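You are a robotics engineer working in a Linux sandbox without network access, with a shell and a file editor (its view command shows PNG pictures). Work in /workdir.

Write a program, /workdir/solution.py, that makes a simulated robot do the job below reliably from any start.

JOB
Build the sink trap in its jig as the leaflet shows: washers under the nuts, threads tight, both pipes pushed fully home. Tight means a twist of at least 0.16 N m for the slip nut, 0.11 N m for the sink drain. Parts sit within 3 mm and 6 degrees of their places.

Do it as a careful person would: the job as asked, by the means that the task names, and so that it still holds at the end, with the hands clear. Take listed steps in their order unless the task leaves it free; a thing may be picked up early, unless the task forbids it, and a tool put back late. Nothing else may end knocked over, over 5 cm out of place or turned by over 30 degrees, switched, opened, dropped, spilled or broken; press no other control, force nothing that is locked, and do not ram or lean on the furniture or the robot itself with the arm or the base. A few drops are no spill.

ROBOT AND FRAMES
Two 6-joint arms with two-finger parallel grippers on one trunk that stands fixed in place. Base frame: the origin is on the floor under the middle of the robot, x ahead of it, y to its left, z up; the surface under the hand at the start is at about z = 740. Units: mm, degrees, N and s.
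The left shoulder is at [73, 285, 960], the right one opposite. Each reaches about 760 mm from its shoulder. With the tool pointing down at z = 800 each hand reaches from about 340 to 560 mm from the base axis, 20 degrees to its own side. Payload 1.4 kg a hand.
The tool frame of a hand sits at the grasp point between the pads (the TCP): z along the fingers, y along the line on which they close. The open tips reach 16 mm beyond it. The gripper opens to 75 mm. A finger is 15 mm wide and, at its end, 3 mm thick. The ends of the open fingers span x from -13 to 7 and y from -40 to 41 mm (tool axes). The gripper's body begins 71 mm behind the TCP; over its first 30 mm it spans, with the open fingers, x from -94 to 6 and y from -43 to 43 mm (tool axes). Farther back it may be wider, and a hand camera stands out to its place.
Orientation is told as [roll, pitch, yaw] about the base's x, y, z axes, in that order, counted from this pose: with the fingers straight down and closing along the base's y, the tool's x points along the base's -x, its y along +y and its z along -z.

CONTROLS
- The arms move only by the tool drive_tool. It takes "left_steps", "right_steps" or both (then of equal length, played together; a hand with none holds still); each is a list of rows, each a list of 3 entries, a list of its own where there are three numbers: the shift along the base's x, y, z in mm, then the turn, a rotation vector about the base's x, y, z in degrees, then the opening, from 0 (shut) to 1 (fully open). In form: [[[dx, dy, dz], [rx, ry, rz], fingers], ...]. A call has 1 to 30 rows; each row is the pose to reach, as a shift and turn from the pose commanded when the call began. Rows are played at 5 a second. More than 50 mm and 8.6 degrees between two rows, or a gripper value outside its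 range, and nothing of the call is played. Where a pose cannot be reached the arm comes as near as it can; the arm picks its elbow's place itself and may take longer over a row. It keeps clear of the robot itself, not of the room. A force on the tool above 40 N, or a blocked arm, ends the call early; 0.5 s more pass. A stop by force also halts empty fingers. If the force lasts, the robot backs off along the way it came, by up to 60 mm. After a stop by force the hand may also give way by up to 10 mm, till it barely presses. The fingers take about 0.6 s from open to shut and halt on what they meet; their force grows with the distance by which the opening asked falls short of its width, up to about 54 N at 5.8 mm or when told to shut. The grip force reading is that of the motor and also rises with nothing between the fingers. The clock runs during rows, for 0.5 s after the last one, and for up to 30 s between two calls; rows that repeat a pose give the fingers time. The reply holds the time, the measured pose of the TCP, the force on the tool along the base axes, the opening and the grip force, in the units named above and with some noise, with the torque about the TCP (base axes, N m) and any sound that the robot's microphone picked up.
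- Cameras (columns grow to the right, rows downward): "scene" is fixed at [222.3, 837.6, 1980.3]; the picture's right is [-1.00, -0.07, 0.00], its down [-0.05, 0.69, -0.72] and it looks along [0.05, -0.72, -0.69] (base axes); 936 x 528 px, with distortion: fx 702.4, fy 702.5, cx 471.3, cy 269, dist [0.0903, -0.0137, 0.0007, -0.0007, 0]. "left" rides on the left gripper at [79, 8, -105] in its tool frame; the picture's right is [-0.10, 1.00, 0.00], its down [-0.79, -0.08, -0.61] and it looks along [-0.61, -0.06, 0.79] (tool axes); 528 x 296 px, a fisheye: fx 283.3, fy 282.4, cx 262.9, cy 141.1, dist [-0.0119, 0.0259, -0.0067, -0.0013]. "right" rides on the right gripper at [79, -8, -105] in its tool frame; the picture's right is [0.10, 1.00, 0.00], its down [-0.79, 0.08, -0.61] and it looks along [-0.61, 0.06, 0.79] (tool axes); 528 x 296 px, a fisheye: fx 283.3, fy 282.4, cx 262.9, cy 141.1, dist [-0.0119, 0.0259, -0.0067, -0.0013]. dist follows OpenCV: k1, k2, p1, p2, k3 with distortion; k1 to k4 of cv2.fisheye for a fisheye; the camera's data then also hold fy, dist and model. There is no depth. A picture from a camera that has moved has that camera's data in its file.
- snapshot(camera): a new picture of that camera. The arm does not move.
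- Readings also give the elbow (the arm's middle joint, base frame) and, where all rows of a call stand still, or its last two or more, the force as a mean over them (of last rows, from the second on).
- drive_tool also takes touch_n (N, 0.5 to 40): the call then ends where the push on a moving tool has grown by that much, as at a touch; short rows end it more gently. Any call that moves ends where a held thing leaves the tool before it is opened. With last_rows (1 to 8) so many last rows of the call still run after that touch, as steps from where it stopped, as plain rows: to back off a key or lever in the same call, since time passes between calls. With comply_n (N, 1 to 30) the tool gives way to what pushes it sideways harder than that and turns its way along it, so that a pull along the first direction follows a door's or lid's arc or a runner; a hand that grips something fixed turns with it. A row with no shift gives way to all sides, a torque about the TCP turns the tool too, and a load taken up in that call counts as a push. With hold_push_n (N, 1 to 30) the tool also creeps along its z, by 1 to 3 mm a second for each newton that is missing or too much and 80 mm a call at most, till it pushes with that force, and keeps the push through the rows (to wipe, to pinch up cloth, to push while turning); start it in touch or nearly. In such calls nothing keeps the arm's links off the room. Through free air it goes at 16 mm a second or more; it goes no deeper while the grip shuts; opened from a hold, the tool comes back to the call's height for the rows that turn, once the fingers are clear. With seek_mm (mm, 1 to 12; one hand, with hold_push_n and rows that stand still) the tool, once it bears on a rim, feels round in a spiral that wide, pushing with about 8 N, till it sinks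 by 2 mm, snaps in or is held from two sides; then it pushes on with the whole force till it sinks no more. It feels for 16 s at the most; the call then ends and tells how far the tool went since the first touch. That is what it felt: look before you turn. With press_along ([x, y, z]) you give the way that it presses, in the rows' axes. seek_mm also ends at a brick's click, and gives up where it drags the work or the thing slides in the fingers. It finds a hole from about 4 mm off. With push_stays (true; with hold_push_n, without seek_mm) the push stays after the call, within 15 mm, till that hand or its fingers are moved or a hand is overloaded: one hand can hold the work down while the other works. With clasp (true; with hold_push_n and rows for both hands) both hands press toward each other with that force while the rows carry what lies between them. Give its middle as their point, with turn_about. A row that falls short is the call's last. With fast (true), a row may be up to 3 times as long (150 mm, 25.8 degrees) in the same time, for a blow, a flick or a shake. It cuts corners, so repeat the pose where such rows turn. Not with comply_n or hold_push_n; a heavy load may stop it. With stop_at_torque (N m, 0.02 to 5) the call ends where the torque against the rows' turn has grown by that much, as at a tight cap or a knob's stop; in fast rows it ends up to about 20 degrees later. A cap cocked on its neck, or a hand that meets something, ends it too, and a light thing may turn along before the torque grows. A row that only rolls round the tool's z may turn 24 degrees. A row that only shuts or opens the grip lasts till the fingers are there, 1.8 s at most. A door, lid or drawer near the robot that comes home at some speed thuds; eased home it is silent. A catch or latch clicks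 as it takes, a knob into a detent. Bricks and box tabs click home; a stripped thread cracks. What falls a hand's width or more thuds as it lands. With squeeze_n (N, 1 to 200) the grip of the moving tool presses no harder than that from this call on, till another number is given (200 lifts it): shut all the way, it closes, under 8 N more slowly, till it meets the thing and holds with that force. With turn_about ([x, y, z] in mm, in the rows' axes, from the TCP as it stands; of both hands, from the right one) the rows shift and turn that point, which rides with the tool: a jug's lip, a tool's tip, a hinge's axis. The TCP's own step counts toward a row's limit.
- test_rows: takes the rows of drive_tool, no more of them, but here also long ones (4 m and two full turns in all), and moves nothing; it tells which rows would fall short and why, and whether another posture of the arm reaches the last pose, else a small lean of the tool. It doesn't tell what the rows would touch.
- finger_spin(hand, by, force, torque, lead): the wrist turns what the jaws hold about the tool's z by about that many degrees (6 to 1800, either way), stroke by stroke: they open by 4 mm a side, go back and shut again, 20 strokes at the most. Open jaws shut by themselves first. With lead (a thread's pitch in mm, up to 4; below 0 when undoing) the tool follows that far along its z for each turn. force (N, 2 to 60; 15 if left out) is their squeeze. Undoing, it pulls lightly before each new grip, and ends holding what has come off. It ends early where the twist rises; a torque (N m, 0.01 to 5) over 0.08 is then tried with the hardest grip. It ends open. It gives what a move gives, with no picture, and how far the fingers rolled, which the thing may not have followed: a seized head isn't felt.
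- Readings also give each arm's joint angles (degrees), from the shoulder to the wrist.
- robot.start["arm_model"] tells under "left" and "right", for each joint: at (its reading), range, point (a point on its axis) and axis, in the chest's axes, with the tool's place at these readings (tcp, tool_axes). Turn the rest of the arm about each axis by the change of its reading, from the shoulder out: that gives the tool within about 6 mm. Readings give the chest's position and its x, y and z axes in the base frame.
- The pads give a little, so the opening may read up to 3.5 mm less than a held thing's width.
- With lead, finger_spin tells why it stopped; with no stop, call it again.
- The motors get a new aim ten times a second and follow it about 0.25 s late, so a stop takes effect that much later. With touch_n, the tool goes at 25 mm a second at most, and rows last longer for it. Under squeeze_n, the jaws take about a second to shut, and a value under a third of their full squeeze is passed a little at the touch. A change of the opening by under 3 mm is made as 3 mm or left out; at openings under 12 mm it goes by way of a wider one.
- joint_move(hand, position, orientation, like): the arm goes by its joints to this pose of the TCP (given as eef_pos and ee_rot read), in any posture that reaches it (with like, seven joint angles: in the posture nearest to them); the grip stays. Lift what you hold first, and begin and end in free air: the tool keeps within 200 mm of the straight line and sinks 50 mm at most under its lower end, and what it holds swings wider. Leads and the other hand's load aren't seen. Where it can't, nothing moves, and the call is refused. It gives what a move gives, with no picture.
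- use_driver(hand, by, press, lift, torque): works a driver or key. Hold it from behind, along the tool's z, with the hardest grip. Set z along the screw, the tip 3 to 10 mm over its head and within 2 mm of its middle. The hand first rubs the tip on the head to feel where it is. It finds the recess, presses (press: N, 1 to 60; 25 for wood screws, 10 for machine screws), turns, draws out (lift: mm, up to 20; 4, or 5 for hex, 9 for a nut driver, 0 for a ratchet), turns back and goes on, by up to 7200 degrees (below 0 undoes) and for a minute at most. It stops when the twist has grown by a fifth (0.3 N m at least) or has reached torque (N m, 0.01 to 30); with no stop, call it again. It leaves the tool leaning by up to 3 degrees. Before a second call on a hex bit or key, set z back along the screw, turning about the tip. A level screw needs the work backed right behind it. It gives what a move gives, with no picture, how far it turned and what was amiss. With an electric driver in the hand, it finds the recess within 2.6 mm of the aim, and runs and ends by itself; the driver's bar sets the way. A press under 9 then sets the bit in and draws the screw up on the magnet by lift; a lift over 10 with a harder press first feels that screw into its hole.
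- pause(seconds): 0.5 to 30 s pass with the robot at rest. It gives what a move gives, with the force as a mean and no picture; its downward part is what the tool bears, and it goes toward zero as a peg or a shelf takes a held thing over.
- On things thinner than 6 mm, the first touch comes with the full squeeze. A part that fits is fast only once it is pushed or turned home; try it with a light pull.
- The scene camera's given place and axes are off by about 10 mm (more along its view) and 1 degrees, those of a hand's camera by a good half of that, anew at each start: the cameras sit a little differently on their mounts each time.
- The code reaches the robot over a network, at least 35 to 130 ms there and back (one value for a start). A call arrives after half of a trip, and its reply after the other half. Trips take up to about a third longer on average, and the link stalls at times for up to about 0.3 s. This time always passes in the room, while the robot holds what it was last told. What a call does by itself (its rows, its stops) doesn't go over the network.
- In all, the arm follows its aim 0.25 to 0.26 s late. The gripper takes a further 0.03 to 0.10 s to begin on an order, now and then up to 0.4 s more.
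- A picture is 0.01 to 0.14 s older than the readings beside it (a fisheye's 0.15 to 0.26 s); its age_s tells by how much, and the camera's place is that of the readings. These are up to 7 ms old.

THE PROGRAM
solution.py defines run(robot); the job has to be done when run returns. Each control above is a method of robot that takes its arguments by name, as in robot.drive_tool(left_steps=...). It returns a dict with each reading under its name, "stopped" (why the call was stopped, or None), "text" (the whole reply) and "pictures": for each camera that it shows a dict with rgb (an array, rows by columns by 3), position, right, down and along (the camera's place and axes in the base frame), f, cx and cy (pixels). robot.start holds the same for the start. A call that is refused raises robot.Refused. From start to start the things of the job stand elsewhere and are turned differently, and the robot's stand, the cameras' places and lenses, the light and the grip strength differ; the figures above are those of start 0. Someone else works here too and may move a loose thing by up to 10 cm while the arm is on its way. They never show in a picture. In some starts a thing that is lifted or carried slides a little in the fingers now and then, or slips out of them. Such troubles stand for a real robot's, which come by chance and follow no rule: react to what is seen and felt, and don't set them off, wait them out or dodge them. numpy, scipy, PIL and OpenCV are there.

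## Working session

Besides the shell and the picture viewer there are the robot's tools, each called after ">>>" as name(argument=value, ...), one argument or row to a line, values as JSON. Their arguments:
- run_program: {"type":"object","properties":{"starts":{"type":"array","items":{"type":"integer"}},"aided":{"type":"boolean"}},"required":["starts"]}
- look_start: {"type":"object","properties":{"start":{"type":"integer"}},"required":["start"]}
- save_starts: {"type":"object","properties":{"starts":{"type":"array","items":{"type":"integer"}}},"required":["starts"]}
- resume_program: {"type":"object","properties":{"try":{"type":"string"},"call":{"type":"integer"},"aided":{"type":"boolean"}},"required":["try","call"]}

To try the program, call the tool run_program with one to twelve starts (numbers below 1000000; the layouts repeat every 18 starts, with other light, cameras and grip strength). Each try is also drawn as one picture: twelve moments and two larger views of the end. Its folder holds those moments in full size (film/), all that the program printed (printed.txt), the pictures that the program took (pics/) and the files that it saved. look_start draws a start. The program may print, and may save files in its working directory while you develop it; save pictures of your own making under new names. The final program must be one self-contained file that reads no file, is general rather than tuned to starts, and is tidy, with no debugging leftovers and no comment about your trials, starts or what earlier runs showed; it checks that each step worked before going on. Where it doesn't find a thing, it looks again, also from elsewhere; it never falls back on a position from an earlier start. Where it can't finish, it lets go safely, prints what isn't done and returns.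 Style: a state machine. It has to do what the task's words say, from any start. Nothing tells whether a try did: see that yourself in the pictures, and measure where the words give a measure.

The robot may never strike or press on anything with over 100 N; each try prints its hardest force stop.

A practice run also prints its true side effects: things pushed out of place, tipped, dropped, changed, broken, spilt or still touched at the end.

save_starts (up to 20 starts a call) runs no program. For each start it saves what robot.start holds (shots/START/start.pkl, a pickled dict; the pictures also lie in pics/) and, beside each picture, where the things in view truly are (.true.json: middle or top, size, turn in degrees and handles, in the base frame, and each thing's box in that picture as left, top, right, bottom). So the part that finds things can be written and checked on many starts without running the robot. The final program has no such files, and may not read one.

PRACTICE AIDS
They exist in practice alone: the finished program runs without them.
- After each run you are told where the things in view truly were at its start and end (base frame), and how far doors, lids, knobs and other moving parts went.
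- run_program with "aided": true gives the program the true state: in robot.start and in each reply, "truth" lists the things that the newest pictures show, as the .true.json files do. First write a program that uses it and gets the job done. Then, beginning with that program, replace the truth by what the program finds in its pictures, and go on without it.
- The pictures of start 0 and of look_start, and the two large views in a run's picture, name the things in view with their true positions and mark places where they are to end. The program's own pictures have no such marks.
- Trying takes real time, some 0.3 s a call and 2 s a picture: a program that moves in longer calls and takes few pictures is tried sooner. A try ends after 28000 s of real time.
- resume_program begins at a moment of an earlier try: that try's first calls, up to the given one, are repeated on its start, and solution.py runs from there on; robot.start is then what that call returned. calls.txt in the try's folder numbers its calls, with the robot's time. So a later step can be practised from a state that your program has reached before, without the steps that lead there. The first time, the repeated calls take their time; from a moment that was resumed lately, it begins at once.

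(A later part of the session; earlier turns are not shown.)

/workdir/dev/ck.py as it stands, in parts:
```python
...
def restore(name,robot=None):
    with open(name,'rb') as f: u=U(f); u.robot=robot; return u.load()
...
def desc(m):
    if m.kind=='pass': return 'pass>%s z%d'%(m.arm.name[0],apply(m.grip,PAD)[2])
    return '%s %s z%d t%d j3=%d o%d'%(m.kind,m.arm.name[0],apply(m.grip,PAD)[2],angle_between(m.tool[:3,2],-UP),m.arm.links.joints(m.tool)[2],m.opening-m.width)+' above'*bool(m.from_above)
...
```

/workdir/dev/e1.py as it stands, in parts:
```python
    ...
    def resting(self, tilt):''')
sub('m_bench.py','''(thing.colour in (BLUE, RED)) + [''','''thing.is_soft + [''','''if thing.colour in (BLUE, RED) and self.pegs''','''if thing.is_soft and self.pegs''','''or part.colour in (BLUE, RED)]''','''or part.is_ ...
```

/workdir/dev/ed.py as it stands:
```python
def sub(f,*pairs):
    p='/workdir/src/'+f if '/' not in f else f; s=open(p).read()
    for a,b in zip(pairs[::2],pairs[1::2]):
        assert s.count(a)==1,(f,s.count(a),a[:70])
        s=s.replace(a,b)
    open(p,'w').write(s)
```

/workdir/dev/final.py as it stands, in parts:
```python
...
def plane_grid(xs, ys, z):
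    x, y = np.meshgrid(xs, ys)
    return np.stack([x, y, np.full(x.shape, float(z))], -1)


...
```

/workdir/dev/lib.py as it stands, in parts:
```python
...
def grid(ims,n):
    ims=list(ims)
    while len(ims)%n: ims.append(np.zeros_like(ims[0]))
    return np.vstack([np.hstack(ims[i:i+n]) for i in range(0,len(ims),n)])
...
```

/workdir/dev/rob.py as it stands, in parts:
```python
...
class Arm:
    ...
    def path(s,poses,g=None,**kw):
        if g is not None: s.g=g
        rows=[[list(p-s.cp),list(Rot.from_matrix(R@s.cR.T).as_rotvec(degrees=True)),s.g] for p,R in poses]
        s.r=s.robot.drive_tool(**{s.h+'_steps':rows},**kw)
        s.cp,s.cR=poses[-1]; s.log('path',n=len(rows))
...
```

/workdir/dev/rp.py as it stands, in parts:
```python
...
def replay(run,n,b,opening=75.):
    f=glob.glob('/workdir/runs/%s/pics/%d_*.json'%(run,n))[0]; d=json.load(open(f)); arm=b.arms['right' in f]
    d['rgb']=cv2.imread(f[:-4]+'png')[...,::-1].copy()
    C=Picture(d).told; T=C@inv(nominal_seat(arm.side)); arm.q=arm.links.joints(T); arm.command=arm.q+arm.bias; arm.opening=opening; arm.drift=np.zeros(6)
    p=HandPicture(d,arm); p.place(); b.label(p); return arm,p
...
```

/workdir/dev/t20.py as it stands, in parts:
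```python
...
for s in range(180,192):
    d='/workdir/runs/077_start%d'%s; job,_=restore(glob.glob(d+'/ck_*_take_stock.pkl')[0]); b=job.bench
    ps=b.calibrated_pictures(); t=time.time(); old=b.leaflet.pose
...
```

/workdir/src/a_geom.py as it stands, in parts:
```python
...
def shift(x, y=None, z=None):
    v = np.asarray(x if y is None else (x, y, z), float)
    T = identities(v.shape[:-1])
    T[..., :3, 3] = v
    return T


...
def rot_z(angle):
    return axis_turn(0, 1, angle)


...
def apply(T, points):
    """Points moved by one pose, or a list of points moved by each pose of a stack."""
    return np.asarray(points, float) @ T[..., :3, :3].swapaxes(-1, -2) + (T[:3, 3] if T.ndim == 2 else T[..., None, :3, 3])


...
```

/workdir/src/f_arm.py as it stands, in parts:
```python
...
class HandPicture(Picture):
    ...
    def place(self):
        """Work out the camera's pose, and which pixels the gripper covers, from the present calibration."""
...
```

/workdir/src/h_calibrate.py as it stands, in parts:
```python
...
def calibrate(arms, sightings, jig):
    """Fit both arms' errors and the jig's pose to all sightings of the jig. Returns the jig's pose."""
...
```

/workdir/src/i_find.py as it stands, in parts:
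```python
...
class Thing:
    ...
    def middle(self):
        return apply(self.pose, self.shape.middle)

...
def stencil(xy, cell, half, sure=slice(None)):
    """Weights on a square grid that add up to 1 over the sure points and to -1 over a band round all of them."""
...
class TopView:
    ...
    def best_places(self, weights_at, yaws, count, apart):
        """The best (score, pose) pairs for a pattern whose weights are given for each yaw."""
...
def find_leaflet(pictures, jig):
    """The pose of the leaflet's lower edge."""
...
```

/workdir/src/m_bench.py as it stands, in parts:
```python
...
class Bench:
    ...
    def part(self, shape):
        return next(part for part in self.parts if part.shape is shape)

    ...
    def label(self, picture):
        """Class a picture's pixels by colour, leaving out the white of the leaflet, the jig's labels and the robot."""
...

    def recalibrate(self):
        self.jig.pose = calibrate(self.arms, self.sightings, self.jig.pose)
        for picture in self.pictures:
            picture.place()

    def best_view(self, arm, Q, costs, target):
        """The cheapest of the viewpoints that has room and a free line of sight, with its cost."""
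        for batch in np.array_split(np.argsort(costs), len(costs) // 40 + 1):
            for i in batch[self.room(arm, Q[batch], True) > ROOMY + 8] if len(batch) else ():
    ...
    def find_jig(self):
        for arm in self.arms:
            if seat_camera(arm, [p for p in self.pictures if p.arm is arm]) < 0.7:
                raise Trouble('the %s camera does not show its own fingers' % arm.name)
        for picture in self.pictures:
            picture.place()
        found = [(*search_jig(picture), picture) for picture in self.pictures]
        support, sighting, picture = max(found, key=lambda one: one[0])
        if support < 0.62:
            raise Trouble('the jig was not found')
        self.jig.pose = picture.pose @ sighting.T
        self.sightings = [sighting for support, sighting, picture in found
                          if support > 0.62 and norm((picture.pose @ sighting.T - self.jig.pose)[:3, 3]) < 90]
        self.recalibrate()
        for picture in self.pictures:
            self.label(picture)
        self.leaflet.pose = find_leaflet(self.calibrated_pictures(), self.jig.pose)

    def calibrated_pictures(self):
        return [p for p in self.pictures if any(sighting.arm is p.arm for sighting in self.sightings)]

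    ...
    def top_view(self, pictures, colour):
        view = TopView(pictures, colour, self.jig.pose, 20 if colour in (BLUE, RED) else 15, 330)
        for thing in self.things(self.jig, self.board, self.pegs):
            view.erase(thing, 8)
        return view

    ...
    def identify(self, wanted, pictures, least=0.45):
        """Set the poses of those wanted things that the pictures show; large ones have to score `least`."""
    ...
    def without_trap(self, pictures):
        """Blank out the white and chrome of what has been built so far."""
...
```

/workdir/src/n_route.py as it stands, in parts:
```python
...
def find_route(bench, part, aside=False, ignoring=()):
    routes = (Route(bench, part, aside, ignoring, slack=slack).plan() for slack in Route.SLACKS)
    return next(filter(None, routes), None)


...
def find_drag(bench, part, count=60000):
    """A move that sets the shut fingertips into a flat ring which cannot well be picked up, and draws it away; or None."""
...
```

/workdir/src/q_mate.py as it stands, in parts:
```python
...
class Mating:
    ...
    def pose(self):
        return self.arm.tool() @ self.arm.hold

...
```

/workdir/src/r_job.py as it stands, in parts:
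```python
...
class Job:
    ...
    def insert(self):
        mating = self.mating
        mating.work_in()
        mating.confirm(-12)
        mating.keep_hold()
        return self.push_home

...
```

View /workdir/dev/v.png

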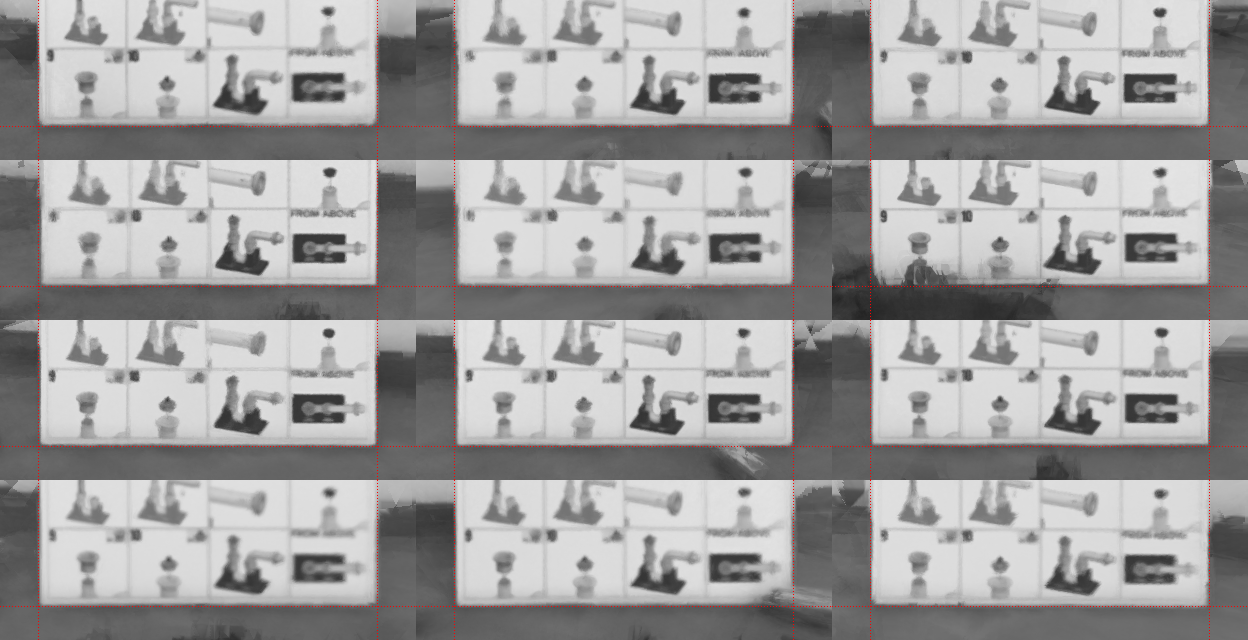

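```bash
cd /workdir/src; cat r_job.py
```

```text
# ---------------------------------------------------------------- the job, as a state machine

class Job:
    """Each state is a method that returns the next state. Trouble in any of them leads to `recover`."""
    PATIENCE = 9

    def __init__(self, robot):
        self.bench = Bench(robot)
        self.part = self.mating = self.move = self.trouble = None
        self.aside, self.thread_known, self.inspections, self.flange_shifts = False, False, 0, 0
        self.troubles, self.shoves, self.in_the_way = collections.Counter(), collections.Counter(), []

    def run(self, state):
        while state:
            note('state', self, state)
            try:
                state = state()
            except Trouble as trouble:
                note('log', 'TROUBLE', trouble)
                print('Trouble: %s.' % trouble)
                self.trouble = trouble
                self.troubles[self.part] += 1
                state = self.recover if self.troubles[self.part] < self.PATIENCE else self.give_up

    # -- finding things

    def survey(self):
        """Find the jig, and by it how the arms and their cameras truly stand."""
        bench = self.bench
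        for arm in sorted(bench.arms, key=lambda arm: abs(arm.tool()[1, 3])):
            arm.jump(PARKED)
        bench.pictures += bench.sweep(Arm.look, offset=-7.0 * (self.troubles[None] % 3))
        bench.find_jig()
        for arm in bench.arms:
            bench.study_jig(arm)
        bench.recalibrate()
        for picture in bench.pictures:
            bench.label(picture)
        return self.take_stock

    def take_stock(self):
        bench = self.bench
        bench.take_stock(bench.calibrated_pictures())
        bench.pictures = []
        if bench.missing():
            bench.take_stock(bench.sweep(bench.look, offset=-10.0))
        note('stock', bench)
        return self.foresee

    def foresee(self):
        """Note the parts that have to be moved aside before the trap is built."""
        bench = self.bench
        self.in_the_way = [part for part in bench.loose_parts()[::-1] if bench.is_on_site(part) or will_be_barred(bench, part)]
        note('log', 'IN THE WAY', [part.name for part in self.in_the_way])
        return self.choose

    def search(self):
        """Look for the part where it was last seen, and all over the table."""
        bench, part = self.bench, self.part
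        pictures = [] if part.last_seen is None else bench.look_at(part.last_seen, 3, near=250.0)
        bench.take_stock(pictures + bench.sweep(bench.look, offset=bench.chance.uniform(-15, 5)))
        note('stock', bench)
        self.thread_known &= part.shape is not TAILPIECE
        if part.pose is not None:
            return self.plan
        if part is bench.due():
            part.mark(True, part.goal())
        raise Trouble('the %s was not found' % part.name)

    def look_for_thread(self):
        find_thread(self.bench, self.part)
        self.thread_known = True
        return self.plan

    # -- getting a part to the trap

    def choose(self):
        """Turn to the next part of the leaflet, or to one that lies in its way."""
        bench = self.bench
        due = bench.due()
        if due is None:
            return self.inspect
        first = [part for part in [arm.held for arm in bench.arms] + self.in_the_way if part not in (None, due) and not part.fitted]
        self.part, self.aside, bench.shunned = (first + [due])[0], bool(first), []
        return self.examine if self.part.fitted else self.plan

    def plan(self):
        bench, part = self.bench, self.part
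        if part.pose is None:
            return self.search
        if part.shape is TAILPIECE and not (self.thread_known or self.aside or bench.holder(part)):
            return self.look_for_thread
        moves = find_route(bench, part, self.aside)
        note('plan', part, moves)
        if not moves:
            return self.make_room
        self.move = (moves[0].is_strained() and find_drag(bench, part)) or moves[0]
        self.aside |= bool(self.move.is_strained())  # such a grip is only good for bringing it nearer
        return self.bring if self.move.kind == 'place' else self.handle

    def make_room(self):
        """There is no way to handle the part. Move a neighbour away if that would help, or else draw the part out."""
        bench, part = self.bench, self.part
        if bench.holder(part):
            set_down(bench, bench.holder(part))
            raise Trouble('the %s was held awkwardly' % part.name)
        for other in bench.neighbours(part):
            if self.troubles[other] < 3 and find_route(bench, other, True) and find_route(bench, part, self.aside, [other]):
                self.part, self.aside = other, True
                return self.plan
        self.move = find_drag(bench, part)
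        if self.move:
            return self.handle
        if self.aside:
            return self.leave_be
        raise Lost(part)

    def leave_be(self):
        self.in_the_way = [part for part in self.in_the_way if part is not self.part]
        return self.choose

    def handle(self):
        {'pick': pick, 'drag': drag, 'pass': hand_over, 'put': put}[self.move.kind](self.bench, self.part, self.move)
        return self.leave_be if self.aside and self.move.kind == 'put' else self.plan

    def bring(self):
        self.mating = Mating(self.bench, self.part, self.move)
        self.mating.bring()
        if self.mating.misses_seal():
            self.part.seal.done = False
            raise Trouble('the %s has gone from under the %s' % (self.part.seal.name, self.part.name))
        return {CRADLED: self.cradle, DROPPED_IN: self.drop_in, SCREWED_ON: self.set_on_thread, PUSHED_IN: self.insert,
                SLID_ON: self.slide_on}[self.part.how]

    # -- fitting it

    def cradle(self):
        mating = self.mating
        mating.line_up(1.0)
        for depth in (-30, -5):
            checked(mating.arm.glide(mating.tool_at(depth)), 'lowering the ' + self.part.name)
        for force in (0, 6):
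            mating.advance(3, force, across=1.0)
        mating.confirm(-4)
        mating.release()
        return self.examine

    def drop_in(self):
        mating = self.mating
        mating.enter(0.5, min(0.73 * self.part.entry, 5), askew=4.0)
        mating.advance(0.5, 0.5)
        mating.release()
        return self.examine

    def set_on_thread(self):
        mating = self.mating
        if self.part.shape is NUT:
            mating.enter(0.5, self.part.entry + NEAR_THREAD - 0.5)
            mating.rub_on(-8.3, (1.5, 3.0))
        else:
            mating.hook_on(2.0)
        mating.rock_on(-8.3, 3.0, (5, 7))
        for force in (0, 4):
            mating.advance(0, force)
        mating.confirm(NEAR_THREAD)
        mating.keep_hold()
        return self.tighten

    def tighten(self):
        bench, part = self.bench, self.part
        grasp = Grasp.best(bench, part, STROKES)
        grasp.come()
        if grasp.screw_down():
            if part.misfit()[0] < JAMMED:
                return self.take_off
            part.make_fast()
        grasp.let_go()
        if part.fast:
            for other in bench.parts:  # a seal that still lies open may have been jolted out of its seat
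                if other.seal and other.seal.done and not other.fitted:
                    other.seal.done = False
            return self.examine
        if max(part.twists) < Grasp.FIRM and part.misfit()[0] < -8:
            return self.take_out
        raise Trouble('the %s does not get tight' % part.name)

    def take_off(self):
        """The part has jammed on its way down the thread, so something is wrong with its seal."""
        part = self.part
        grasp = Grasp.best(self.bench, part, STROKES)
        grasp.come()
        grasp.screw_off()
        grasp.take_out()
        part.seal.done = False
        raise Trouble('the %s has jammed' % part.name)

    def insert(self):
        mating = self.mating
        mating.work_in()
        mating.confirm(-12)
        mating.keep_hold()
        return self.push_home

    def push_home(self):
        grasp = take_grasp(self.bench, self.part, 200.0)
        if not self.part.is_round:
            grasp.align()
        if not grasp.push():
            raise Trouble('the %s does not go home' % self.part.name)
        if not self.part.is_round:
            grasp.align()
        grasp.straighten()
        grasp.let_go()
        return self.examine

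    def slide_on(self):
        mating = self.mating
        mating.hook_on(0.5)
        if not mating.rock_on(4 - self.part.entry, 0.5, (7, 10)):
            raise Trouble('the %s does not go on' % self.part.name)
        for depth in (-15, 0):
            mating.slide(depth)
        mating.confirm(-18)
        if mating.gauge.support[self.part.base] < 0.35:
            raise Trouble('the %s is not to be seen' % self.part.base.name)
        mating.release()
        return self.examine

    # -- checking it and setting it right

    def examine(self):
        """Look at the fitted part, and decide what it still needs."""
        part = self.part
        self.mating = None
        seen = part.fast or (watch_flange(self.bench, part) if part.how == SLID_ON else watch(self.bench, part, DROPPED))
        if not (find_askew(self.bench, part) if part.is_soft and seen < 1 else seen):
            part.lose(part.middle)
            raise Trouble('the %s is not in the trap' % part.name)
        note('examined', part)
        if part.how == SLID_ON and self.is_flange_off():
            return self.shift_flange
        if part.how == SCREWED_ON and not part.fast:
            return self.tighten
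        if part.how == PUSHED_IN and not part.fast:
            return self.push_home
        if part.how in (CRADLED, DROPPED_IN) and not part.sits_right():
            return self.take_out
        part.done = True
        print('The %s is in place.' % part.name)
        return self.choose

    def is_flange_off(self):
        return abs(self.part.misfit()[0]) > min(1.3 + 0.2 * self.flange_shifts, 2.3)

    def shift_flange(self):
        along = self.part.misfit()[0]
        self.flange_shifts += 1
        if self.flange_shifts > self.PATIENCE:
            raise Trouble('the %s does not stay in its place' % self.part.name)
        grasp = take_grasp(self.bench, self.part, 10.0)
        grasp.slide(-along - 0.5 * np.sign(along))
        grasp.let_go()
        return self.examine

    def take_out(self):
        take_grasp(self.bench, self.part, self.part.squeeze, to_put_back=self.part.misfit()[2] > 30).take_out()
        raise Trouble('the %s did not sit right' % self.part.name)

    def inspect(self):
        """Look at the whole trap: its wall arm may have swung, it may have come to lean, and the flange may have slid."""
        bench = self.bench
        bend, wall_arm, flange = map(bench.part, (BEND, WALL_ARM, FLANGE))
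        self.inspections += 1
        self.part = bend
        for part in (wall_arm, bend):
            watch(bench, part, part.play)
            note('examined', part)
        if self.inspections < 6 and abs(wall_arm.deviation()[5]) > 1.2 + 0.3 * self.inspections:
            return self.swing_back
        if self.inspections < 10 and self.leanings().max() > 0.42 + 0.06 * self.inspections:
            return self.stand_upright
        self.part = flange
        if not watch_flange(bench, flange):
            raise Trouble('the %s is not to be seen' % flange.name)
        note('examined', flange)
        return self.shift_flange if self.is_flange_off() else self.finish

    def swing_back(self):
        grasp = take_grasp(self.bench, self.bench.part(WALL_ARM), 200.0)
        grasp.align()
        grasp.let_go()
        return self.inspect

    def leanings(self):
        """How badly the trap leans along and across the jig."""
        return np.abs(self.bench.righting()) * (1.0, 0.75)

    def stand_upright(self):
        """Tip the trap along or across the jig, and by as much further as it will rock back: more each time."""
        bench, k = self.bench, np.argmax(self.leanings())
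        lean, way = bench.righting()[k], bench.jig.pose[:3, k]
        note('log', 'lean', bench.righting())
        grasp = Grasp.best(bench, bench.part(DRAIN), closing=way)
        grasp.come()
        grasp.shove((lean + ROCKING[k][int(lean > 0)] + 0.25 * np.sign(lean) * self.shoves[k, lean > 0]) * way)
        self.shoves[k, lean > 0] += 1
        grasp.let_go()
        return self.inspect

    # -- when things go wrong, and the end

    def recover(self):
        """Get the hands clear and see what they still hold."""
        bench, part = self.bench, self.part
        for arm in bench.arms:
            if travel(arm.joints(), PARKED) > 60:
                bench.shunned.append((arm, arm.joints()))
                arm.relax()
            if arm.held and is_empty(arm):
                arm.held = part.lose(apply(arm.tool(), PAD))
        if self.mating:
            self.mating, mating = None, self.mating
            mating.back_out()
        for arm in sorted(bench.arms, key=lambda arm: arm.held is not None):
            retreat(bench, arm)
        for arm in bench.arms:
            if arm.held and not sees_hold(bench, arm):
                set_down(bench, arm)
        if part is None:
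            return self.take_stock if bench.jig.pose is not None else self.survey
        if part in bench.loose_parts() and not isinstance(self.trouble, Shifted):
            part.lose(part.middle)
        if part is not bench.due() and not self.aside:
            return self.choose
        if bench.holder(part) and self.troubles[part] % 3 == 2:  # put it down, to begin again with a fresh grip
            self.aside = True
        return self.examine if part.fitted else self.plan

    def give_up(self):
        for arm in self.bench.arms:
            for step in (arm.relax, lambda: retreat(self.bench, arm), lambda: arm.held and set_down(self.bench, arm)):
                with contextlib.suppress(Trouble):
                    step()
        print('Gave up: %s.' % self.trouble)
        return self.finish

    def finish(self):
        for arm in self.bench.arms:
            with contextlib.suppress(Trouble):
                self.bench.park(arm)
        left = [part.name for part in self.bench.parts if not part.done]
        print('Not done: %s.' % ', '.join(left) if left else 'The trap is built.')


def run(robot):
    job = Job(robot)
    job.run(job.survey)
```

```bash
cd /workdir/src; grep -n "recalibrate" *.py; python - <<'E'
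import sys; sys.path.insert(0,'/workdir/dev')
from ed import sub
sub('m_bench.py','''    def recalibrate(self):
        self.jig.pose = calibrate(self.arms, self.sightings, self.jig.pose)
        for picture in self.pictures:
            picture.place()
''','''    def recalibrate(self):
        """Work out afresh how the arms stand, where the pictures were taken from, and so where the leaflet is."""
        self.jig.pose, self.leaflet.pose = calibrate(self.arms, self.sightings, self.jig.pose), None
        for picture in self.pictures:
            picture.place()
            self.label(picture)
        self.leaflet.pose = find_leaflet(self.calibrated_pictures(), self.jig.pose)
''','''        self.recalibrate()
        for picture in self.pictures:
            self.label(picture)
        self.leaflet.pose = find_leaflet(self.calibrated_pictures(), self.jig.pose)
''','''        self.recalibrate()
''')
E
cd ../dev; cat > t15.py <<'E'
from rp import *
from ck import *
d='/workdir/runs/077_start180'
j0,_=restore(glob.glob(d+'/ck_*_take_stock.pkl')[0]); b0=j0.bench; b0.recalibrate()
for k in (0,1,2,3):
    f=sorted(glob.glob(d+'/ck_*_search.pkl'),key=lambda f:int(f.split('ck_')[1].split('_')[0]))[k]; a=int(f.split('ck_')[1].split('_')[0])
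    e=min(int(g.split('ck_')[1].split('_')[0]) for g in glob.glob(d+'/ck_*.pkl') if int(g.split('ck_')[1].split('_')[0])>a)
    job,_=restore(f); b=job.bench; part=b.parts[5]; print(f,e,part.last_seen); b.leaflet.pose=b0.leaflet.pose
    ns=sorted(int(os.path.basename(g).split('_')[0]) for g in glob.glob(d+'/pics/*.json')); ns=[n for n in ns if a<n<=e]
    pics=[replay('077_start180',n,b)[1] for n in ns]
    P=apply(b.jig.pose@inv(shift(343,-449,740)@rot_z(-136)),np.array([623,-424,756.])); print(P.round(),'in leaflet frame',apply(inv(b.leaflet.pose),P).round())
    b.without_trap(pics); v=b.top_view(pics,NEUTRAL)
    disc = stencil(plane_grid(*[np.arange(-17, 18)] * 2, 0).reshape(-1, 3)[:, :2] * 0.9, v.CELL, 12)
    print([(round(s,2),T[:2,3].round()) for s,T in v.best_places(lambda yaw: disc, [0], 12, 42) if s>0.15])
    b.identify([part],pics); print('found',None if part.pose is None else part.middle.round())
    if part.pose is not None:
        ms=find_route(b,part,False); print([desc(m) for m in ms or []]); 
        if not ms: print('drag',find_drag(b,part))
E
time python t15.py
```

```text
m_bench.py:165:    def recalibrate(self):
m_bench.py:233:        self.recalibrate()
r_job.py:38:        bench.recalibrate()
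/workdir/runs/077_start180/ck_265_search.pkl 358 None
[ 601. -457.  756.] in leaflet frame [-224.  -16.   16.]
[(np.float32(0.36), array([-105., -491.])), (np.float32(0.34), array([ -20., -461.])), (np.float32(0.32), array([-181., -549.])), (np.float32(0.31), array([ -88., -834.])), (np.float32(0.3), array([ -73., -674.])), (np.float32(0.3), array([ 310., -524.])), (np.float32(0.29), array([  74., -435.])), (np.float32(0.28), array([-128., -789.])), (np.float32(0.28), array([ -81., -765.])), (np.float32(0.26), array([ 253., -459.])), (np.float32(0.25), array([-146., -749.])), (np.float32(0.25), array([ -63., -868.]))]
found [ 310. -608.  756.]
['pick r z55 t0 j3=85 o22', 'put r z55 t0 j3=94 o22', 'pick r z54 t45 j3=98 o22', 'place r z55 t44 j3=109 o22']
/workdir/runs/077_start180/ck_693_search.pkl 785 [ 465.75 -398.43  760.  ]
[ 601. -457.  756.] in leaflet frame [-224.  -16.   16.]
[(np.float32(0.43), array([ 285., -605.])), (np.float32(0.42), array([ 351., -608.])), (np.float32(0.41), array([ 389., -464.])), (np.float32(0.41), array([ 354., -374.])), (np.float32(0.41), array([ -20., -461.])), (np.float32(0.36), array([ 635., -469.])), (np.float32(0.34), array([-196., -546.])), (np.float32(0.33), array([ 146., -432.])), (np.float32(0.3), array([  55., -428.])), (np.float32(0.3), array([-170., -480.])), (np.float32(0.29), array([ 690., -253.])), (np.float32(0.29), array([ 219., -520.]))]
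found [ 309. -607.  756.]
['pick r z71 t1 j3=83 o22', 'put r z72 t0 j3=99 o22', 'pick r z55 t45 j3=103 o22', 'place r z55 t42 j3=117 o22']
/workdir/runs/077_start180/ck_798_search.pkl 884 [ 346.8  -444.13  760.  ]
[ 601. -457.  756.] in leaflet frame [-224.  -16.   16.]
[(np.float32(0.36), array([ 281., -565.])), (np.float32(0.33), array([ 590., -467.])), (np.float32(0.32), array([ 641., -471.])), (np.float32(0.32), array([  21., -938.])), (np.float32(0.3), array([-187., -542.])), (np.float32(0.3), array([-146., -722.])), (np.float32(0.28), array([  31., -707.])), (np.float32(0.28), array([  47., -784.])), (np.float32(0.28), array([ 591., -240.])), (np.float32(0.27), array([ -98., -823.])), (np.float32(0.27), array([   35., -1041.])), (np.float32(0.25), array([ -77., -701.]))]
found None
/workdir/runs/077_start180/ck_895_search.pkl 981 [ 346.97 -444.11  760.  ]
[ 601. -457.  756.] in leaflet frame [-224.  -16.   16.]
[(np.float32(0.4), array([ 593., -466.])), (np.float32(0.34), array([ -96., -606.])), (np.float32(0.33), array([ 639., -469.])), (np.float32(0.31), array([ 399., -407.])), (np.float32(0.31), array([-177., -549.])), (np.float32(0.3), array([ 234., -519.])), (np.float32(0.28), array([ 424., -441.])), (np.float32(0.27), array([ -77., -701.])), (np.float32(0.27), array([ 267., -553.])), (np.float32(0.26), array([ -81., -765.])), (np.float32(0.26), array([ -31., -828.])), (np.float32(0.24), array([ 253., -459.]))]
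found [ 602. -466.  756.]
['pick r z12 t22 j3=65 o22', 'put r z12 t22 j3=88 o22', 'pick r z54 t45 j3=92 o22', 'place r z55 t42 j3=117 o22']
real	1m22.480s
user	1m31.873s
sys	0m1.068s
```

```bash
cd /workdir/dev; cat rp.py; cat > t21.py <<'E'
from rp import *
from ck import *
d='/workdir/runs/077_start180'
j0,_=restore(glob.glob(d+'/ck_*_take_stock.pkl')[0]); b0=j0.bench; b0.recalibrate()
job,_=restore(d+'/ck_798_search.pkl'); b=job.bench; b.leaflet.pose=b0.leaflet.pose
ns=sorted(int(os.path.basename(g).split('_')[0]) for g in glob.glob(d+'/pics/*.json')); ns=[n for n in ns if 798<n<=884]; print(ns)
pics=[replay('077_start180',n,b)[1] for n in ns]
ims=[]
for bb,ps in ((b0,b0.calibrated_pictures()),(b,b.without_trap(pics))):
    for p in ps: bb.label(p)
    v=bb.top_view(bb.without_trap(ps),NEUTRAL); im=np.clip((v.map+1)*127,0,255).astype(np.uint8); ims.append(cv2.cvtColor(cv2.resize(im,None,fx=2,fy=2),cv2.COLOR_GRAY2BGR)[::-1])
cv2.imwrite('v.png',grid(ims,2))
E
python t21.py; sed -n 1,57p ../src/d_hand.py
```

```text
from plan0 import *
def replay(run,n,b,opening=75.):
    f=glob.glob('/workdir/runs/%s/pics/%d_*.json'%(run,n))[0]; d=json.load(open(f)); arm=b.arms['right' in f]
    d['rgb']=cv2.imread(f[:-4]+'png')[...,::-1].copy()
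    C=Picture(d).told; T=C@inv(nominal_seat(arm.side)); arm.q=arm.links.joints(T); arm.command=arm.q+arm.bias; arm.opening=opening; arm.drift=np.zeros(6)
    p=HandPicture(d,arm); p.place(); b.label(p); return arm,p
if __name__=='__main__':
    job=Job(Mock()); b=job.bench; b.jig.pose=shift(560,25,740)@rot_z(-90); dr=b.part(DRAIN); ims=[]
    for run,ns in (('071_start113',((1233,45),(1235,22),(1238,8),(1242,0),(1254,45),(1255,22),(1257,8),(1267,0))),('071_start117',((166,45),(168,22),(171,8),(173,0)))):
      for n,back in ns:
        arm,p=replay(run,n,b); rim=apply(arm.tool(),np.array(PAD)+back*UP); guess=shift(rim-38*UP); dr.pose=guess
        out=[]
        for reach in (20,45):
            s,T=locate(dr,guess,[p],[],reach,.25,b.chance); out.append('%d: %.2f %s'%(reach,s,(apply(inv(arm.tool()),apply(T,38*UP))-PAD-back*UP).round(0)))
        b.look=lambda a:p; g=Gauge(b,arm,dr,LOOSE); s=g.look()[dr]
        m=silhouette_match(p,dr,inv(arm.tool()@arm.seat)@dr.pose,[],2)[0]
        print(n,out,'gauge %.2f'%s,(apply(inv(arm.tool()),apply(dr.pose,38*UP))-PAD-back*UP).round(0),'match %.2f'%m)
[801, 804, 807, 810, 813, 815, 817, 820, 823, 826, 828, 830, 833, 835, 837, 840, 843, 848, 850, 853, 856, 860, 862, 864, 866, 868, 870, 873, 875, 877, 879, 881, 883]


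# ---------------------------------------------------------------- the gripper
# Finger points are (x, u, z) in the tool's frame, with u counted outward from the pad.

FULL_OPENING = 75.0
FINGER_TIP = [(-17.6, 0.5, 1.9), (-4.4, 0.1, 14.5), (7.4, 0.5, 16.0), (6.5, 3.0, 14.5), (6.65, 7.65, -12.5)]
FINGER_EDGES = {-1: [(-46.6, 1.9, -35.6)] + FINGER_TIP + [(6.4, 23.7, -50.1), (3.8, 25.7, -63.0)],
                1: [(-55.2, 1.8, -46.2)] + FINGER_TIP + [(7.1, 24.7, -55.1), (6.8, 25.0, -62.0)]}
SLIDER_EDGES = ([(7.25, -8.0, -64.9), (7.25, -33.0, -64.9)], [(3.3, -35.3, -65.1), (1.5, -35.3, -71.7)])
FINGER_BALLS = np.array([  # x, u, z, radius
    (5.3, 1.6, 14.3, 1.7), (1.0, 1.6, 14.0, 1.7), (-3.2, 1.6, 13.3, 1.7),
    (4.8, 2.1, 9.5, 2.2), (-1.5, 2.1, 9.0, 2.2), (-7.5, 2.1, 8.0, 2.2),
    (4.3, 2.7, 3.0, 2.7), (-5.0, 2.7, 2.5, 2.7), (-14.0, 2.7, 1.5, 2.7),
    (3.6, 3.5, -5.0, 3.5), (-8.0, 3.5, -5.0, 3.5), (-19.0, 3.5, -5.5, 3.5),
    (2.5, 4.6, -15.0, 4.7), (-11.0, 4.6, -15.0, 4.7), (-25.0, 4.6, -15.0, 4.7),
    (0.5, 7.0, -27.0, 7.5), (-16.0, 7.0, -27.0, 7.5), (-32.0, 7.0, -27.0, 7.5),
    (-2.0, 10.5, -41.0, 10.5), (-21.0, 10.5, -41.0, 10.5), (-40.0, 10.5, -41.0, 10.5),
    (-3.0, 14.0, -57.0, 14.0), (-29.0, 14.0, -57.0, 14.0), (-55.0, 14.0, -57.0, 14.0), (-78.0, 13.0, -68.0, 15.0)])
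BODY_BALLS = np.array([(x, y, -78.0, 17.0) for x in (-82, -56, -30, -4) for y in (-32, -11, 11, 32)]
                      + [(-44, 0, -105, 36), (-44, 0, -135, 36), (15, 0, -118, 15), (42, 0, -118, 14), (62, 0, -116, 14)])


def finger_points(points, side, finger, opening):
    P = np.array(points, float)
    P[..., 1] = side * finger * (P[..., 1] + opening / 2)
    return P


def nominal_seat(side):
    """The hand camera's pose in the tool's frame, as designed."""
    return shift(79, -8 * side, -105) @ rot_z(90 - 5.6 * side) @ rot_x(-37.75)


def finger_shape(side, opening):
    lines = [finger_points(FINGER_EDGES[finger], side, finger, opening) for finger in (-1, 1)]
    lines += [finger_points(edge, side, -1, opening) for edge in SLIDER_EDGES]
    return Shape([Lines(*map(list, lines))], (0, 0, -20), 1.0)


def hand_blocks(side, opening):
    """Corners of convex blocks that cover what the hand's own camera sees of it."""
    blocks = [[(x, y, z) for x in (-94, 9) for y in (-47, 47) for z in (-71, -100)],
              finger_points([(x, u, z) for x in (-15, 7.5) for u in (-35.5, 25) for z in (-64.8, -80)], side, -1, opening),
              finger_points([(x, u, z) for x in (-94, -70) for u in (-35.5, 25) for z in (-64.8, -80)], side, 1, opening)]
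    for finger, edge in FINGER_EDGES.items():
        blocks.append(finger_points(FINGER_TIP, side, finger, opening))
        upper = edge[:2] + edge[5:] + [(-70, 2, -63), (-70, 25, -63), (7, 25, -72), (7, 3, -63)]
        blocks.append(finger_points(upper, side, finger, opening))
    return [np.array(block, float) for block in blocks]


@functools.lru_cache(maxsize=200)
def hand_balls(side, opening):
    """Balls (x, y, z, radius) that cover the gripper and its camera."""
    fingers = [finger_points(FINGER_BALLS, side, finger, opening) for finger in (-1, 1)]
    return np.vstack(fingers + [BODY_BALLS, [(83, -8 * side, -110, 24)]])
```

View /workdir/dev/v.png

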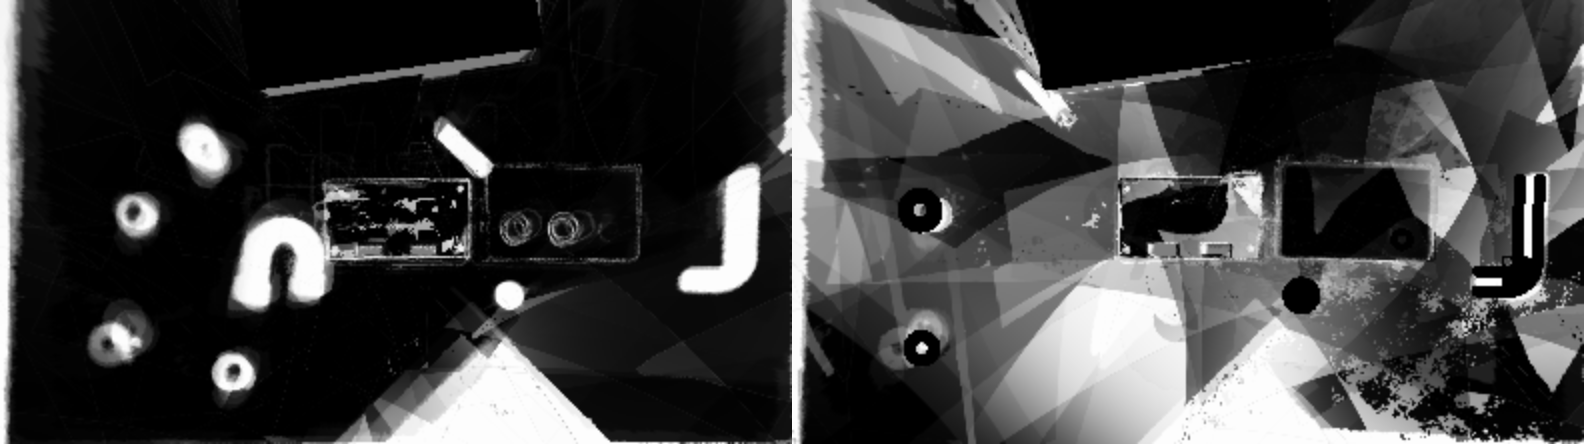

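```bash
cd /workdir/dev; sed -i "s/pics=\[replay('077_start180',n,b)\[1\] for n in ns\]/op={a.name:a.opening for a in b.arms}; print(op); pics=[replay('077_start180',n,b,op['right' if glob.glob(d+'\/pics\/%d_right*'%n) else 'left'])[1] for n in ns]/" t21.py t15.py; python t21.py; python t15.py 2>&1 | tail -12 | sed 's/np.float32//g; s/array//g'
```

```text
[801, 804, 807, 810, 813, 815, 817, 820, 823, 826, 828, 830, 833, 835, 837, 840, 843, 848, 850, 853, 856, 860, 862, 864, 866, 868, 870, 873, 875, 877, 879, 881, 883]
{'left': 63.3, 'right': 0.0}
/workdir/runs/077_start180/ck_798_search.pkl 884 [ 346.8  -444.13  760.  ]
{'left': 63.3, 'right': 0.0}
[ 601. -457.  756.] in leaflet frame [-224.  -16.   16.]
[((0.46), ([ 410., -433.])), ((0.44), ([ 593., -466.])), ((0.41), ([ 268., -549.])), ((0.38), ([ 635., -464.])), ((0.32), ([ 253., -459.])), ((0.32), ([ 382., -402.])), ((0.31), ([ -77., -701.])), ((0.31), ([ 593., -242.])), ((0.3), ([ -97., -778.])), ((0.29), ([ -39., -850.])), ((0.29), ([ 316., -408.])), ((0.23), ([ -56., -794.]))]
found [ 599. -467.  756.]
['pick r z55 t30 j3=73 o22', 'place r z55 t58 j3=127 o22']
/workdir/runs/077_start180/ck_895_search.pkl 981 [ 346.97 -444.11  760.  ]
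{'left': 63.3, 'right': 0.0}
[ 601. -457.  756.] in leaflet frame [-224.  -16.   16.]
[((0.51), ([ 418., -443.])), ((0.45), ([ 238., -519.])), ((0.43), ([ 595., -464.])), ((0.37), ([ 642., -463.])), ((0.31), ([ 265., -551.])), ((0.31), ([ 323., -402.])), ((0.31), ([ -77., -701.])), ((0.29), ([ -81., -765.])), ((0.28), ([ 253., -459.])), ((0.25), ([ -31., -828.])), ((0.24), ([ 593., -242.])), ((0.23), ([ -72., -427.]))]
found [ 599. -465.  756.]
['pick r z12 t22 j3=66 o22', 'put r z12 t22 j3=88 o22', 'pick r z54 t45 j3=92 o22', 'place r z55 t42 j3=117 o22']
```

View /workdir/dev/v.png

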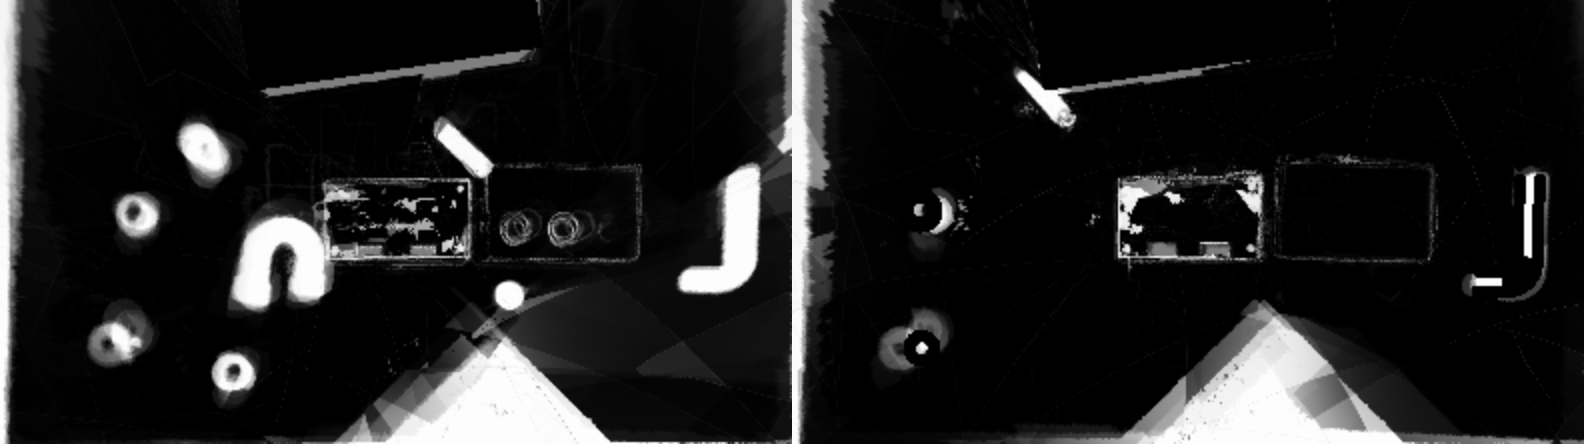

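```bash
cd /workdir/dev; grep -n "TROUBLE\|STOPPED\|PLAN" ../runs/077_start190/log.txt | tail -32 | cut -c1-170; sed -n 1,96p ../src/e_kin.py
```

```text
433:911 PLAN wall arm put r z74 t46 j3=145 o22 | pick l z75 t0 j3=90 o22 | pass>r z75 | place r z75 t16 j3=78 o22
437:924 PLAN wall arm pick l z75 t0 j3=90 o22 | pass>r z75 | place r z75 t16 j3=78 o22
447:940 PLAN wall arm pass>r z75 | place r z75 t16 j3=78 o22
449:941 STOPPED drive_tool stopped in row 7 (left hand): the held thing left the tool; the commanded pose is now the measured one
450:941 TROUBLE the left arm was stopped on its way
461:1036 PLAN wall arm pick l z74 t29 j3=69 o22 | pass>r z75 | place r z75 t31 j3=101 o22
471:1052 PLAN wall arm pass>r z75 | place r z75 t31 j3=101 o22
482:1077 PLAN wall arm place r z74 t31 j3=101 o22
529:1134 PLAN wall flange pick l z12 t0 j3=89 o17 | pass>r z3 | place r z3 t67 j3=95 o17
539:1157 PLAN wall flange pass>r z3 | place r z3 t57 j3=95 o17
550:1178 PLAN wall flange place r z3 t57 j3=95 o17
571:1203 TROUBLE the wall flange does not go on
575:1207 PLAN wall flange place r z3 t78 j3=111 o17
577:1209 STOPPED drive_tool stopped in row 14 (right hand): the held thing left the tool; the commanded pose is now the measured one
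579:1209 TROUBLE the right arm was stopped on its way
589:1298 PLAN wall flange pick r z14 t37 j3=33 o17 above | pass>l z3 | pass>r z3 | place r z3 t73 j3=133 o17
592:1300 STOPPED drive_tool stopped in row 29 (right hand): the arm was blocked; the commanded pose is now the measured one
593:1300 TROUBLE the right arm was stopped on its way
595:1301 STOPPED drive_tool stopped in row 2 (right hand): the arm was blocked; the commanded pose is now the measured one
604:1392 PLAN wall flange pick r z14 t37 j3=32 o17 above | put r z14 t37 j3=125 o17
606:1393 TROUBLE there is no free way for the right arm
615:1438 TROUBLE the left arm was stopped on its way
625:1520 PLAN wall flange pick r z14 t37 j3=35 o17 above | put r z14 t37 j3=125 o17
627:1521 TROUBLE there is no free way for the right arm
637:1609 PLAN wall flange pick r z14 t37 j3=33 o17 above | put r z14 t37 j3=125 o17
640:1612 STOPPED drive_tool stopped in row 30 (right hand): the arm was blocked; the commanded pose is now the measured one
641:1612 TROUBLE the right arm was stopped on its way
651:1695 PLAN wall flange pick r z14 t37 j3=32 o17 above | put r z14 t37 j3=125 o17
653:1696 TROUBLE there is no free way for the right arm
663:1777 PLAN wall flange pick r z14 t37 j3=35 o17 above | put r z14 t37 j3=125 o17
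666:1779 STOPPED drive_tool stopped in row 30 (right hand): the arm was blocked; the commanded pose is now the measured one
667:1779 TROUBLE the right arm was stopped on its way


# ---------------------------------------------------------------- arm kinematics

TOOL_DOWN = np.diag([-1.0, 1.0, -1.0, 1.0])
JOINT_LOW = np.array([-148.0, -88.0, 22.0, -88.0, 3.0, -118.0])
JOINT_HIGH = np.array([173.0, 118.0, 175.0, 88.0, 177.0, 118.0])
STRETCHED = 41.0  # the elbow's angle below which the arm follows its commands poorly
WRIST_TO_TCP = np.array([44.0, 0.0, 166.3])
UPPER_ARM, FOREARM, WRIST_LINK = 264.0, np.array([-60.0, 0.0, 245.0]), 74.0
STIFFNESS = np.radians([80.0, 80.0, 80.0, 10.0, 10.0, 10.0])  # N m per degree


class Kinematics:
    """One arm's links. side is +1 for the right arm and -1 for its mirror image, the left one."""

    def __init__(self, side):
        self.side = side
        self.base = np.array([60.0, -300.0 * side, 960.0])

    def frames(self, q):
        s, q = self.side, np.moveaxis(np.asarray(q, float), -1, 0)
        F = [shift(self.base) @ rot_z(s * q[0])]
        for link in (shift(20, 0, 0) @ rot_y(q[1]), shift(0, 0, UPPER_ARM) @ rot_y(q[2]), shift(FOREARM) @ rot_y(q[3]),
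                     shift(0, 0, WRIST_LINK) @ rot_x(s * (q[4] - 90)), rot_z(s * q[5]), shift(WRIST_TO_TCP)):
            F.append(F[-1] @ link)
        return F

    def tool(self, q):
        return self.frames(q)[-1]

    def axes(self, F):
        signs = (self.side, 1, 1, 1, self.side, self.side)
        return [sign * f[..., :3, column] for f, sign, column in zip(F, signs, (2, 1, 1, 1, 0, 2))]

    def jacobian(self, q, point):
        """Shift of a point that rides with the tool (mm) and turn of the tool (degrees) for each degree of each joint."""
        F = self.frames(q)
        axes = np.array(self.axes(F))
        return np.hstack([np.radians(np.cross(axes, point - np.array([f[:3, 3] for f in F[:6]]))), axes]).T

    def gravity(self, q):
        """Rough torque of the arm's weight on each joint, N m."""
        F = self.frames(q)
        masses = ((1, 1.3, (0, 0, 132, 1)), (2, 1.0, (-50, 0, 130, 1)), (3, 0.45, (0, 0, 55, 1)), (5, 1.0, (10, 0, 60, 1)))
        middles = [(k, mass, F[k] @ middle) for k, mass, middle in masses]
        torques = []
        for j, axis in enumerate(self.axes(F)):
            moment = sum(mass * (middle - F[j][..., 3]) for k, mass, middle in middles if k >= j)
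            torques.append(9.81e-3 * (axis[..., 1] * moment[..., 0] - axis[..., 0] * moment[..., 1]))
        return np.stack(torques, -1)

    def joints(self, T):
        """Joint angles for tool poses; a pose too far away gives a stretched elbow, beyond its range."""
        s = self.side
        wrist = T[..., :3, 3] - T[..., :3, :3] @ WRIST_TO_TCP - self.base
        azimuth = np.degrees(np.arctan2(wrist[..., 1], wrist[..., 0]))
        M = rot_z(-azimuth) @ T
        sway = np.degrees(np.arcsin(np.clip(-M[..., 1, 2], -1, 1)))
        pitch = (np.degrees(np.arctan2(M[..., 0, 2], M[..., 2, 2])) + 60) % 360 - 60
        roll = np.degrees(np.arctan2(M[..., 1, 0], M[..., 1, 1]))
        r = np.hypot(wrist[..., 0], wrist[..., 1]) - 20 - WRIST_LINK * np.sin(np.radians(pitch))
        z = wrist[..., 2] - WRIST_LINK * np.cos(np.radians(pitch))
        a, b = UPPER_ARM, norm(FOREARM)
        cosine = (r * r + z * z - a * a - b * b) / (2 * a * b)
        bend = np.arccos(np.clip(cosine, -1, 1))
        shoulder = np.degrees(np.arctan2(r, z) - np.arctan2(b * np.sin(bend), a + b * np.cos(bend)))
        elbow = np.degrees(bend + np.arctan2(-FOREARM[0], FOREARM[2])) - 100 * np.maximum(cosine - 1, 0)
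        return np.stack([s * azimuth, shoulder, elbow, pitch - shoulder - elbow, 90 + s * sway, s * roll], -1)

    def nearest(self, T, point, low, high):
        """Joint angles within limits for a pose. If need be the tool turns about a point; None if that does not do."""
        q, weights = self.joints(T), np.repeat([1.0, 0.4], 3)
        if np.all((low <= q) & (q <= high)):
            return q
        for _ in range(5):
            q = np.clip(q, low, high)
            here = self.tool(q) @ shift(point)
            miss = weights * difference(here, T @ shift(point))
            q = q + np.linalg.lstsq(weights[:, None] * self.jacobian(q, here[:3, 3]) * ((low < q) & (q < high)), miss, rcond=1e-3)[0]
        return np.clip(q, low, high) if norm(miss) < 7 else None


def joint_margin(q):
    return np.minimum(q - JOINT_LOW, JOINT_HIGH - q).min(-1)


# How an arm truly stands differs from its readings by joint offsets, by the give of its gears under the
# motors' torque, and by their play.
ARM_ERROR_SPREAD = np.array([2.5] * 6 + [0.02, 0.03, 0.04, 0.3, 0.3, 0.2] + [0.08, 0.02, 0.02, 0.05, 0.06, 0.06])


def arm_bends(errors, gravity, lead):
    give, play = errors[6:12] + [0.06, 0.06, 0.06, 0.5, 0.5, 0.5], errors[12:] + [0.08, 0, 0, 0, 0.02, 0.02]
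    torque = gravity - [0, 9, 5, 0, 0, 0] - STIFFNESS * lead
    return errors[:6] + give * torque - play * np.clip(np.divide(lead, [0.25, 1.2, 0.8, 0.7, 0.7, 0.5]), -1, 1)
```

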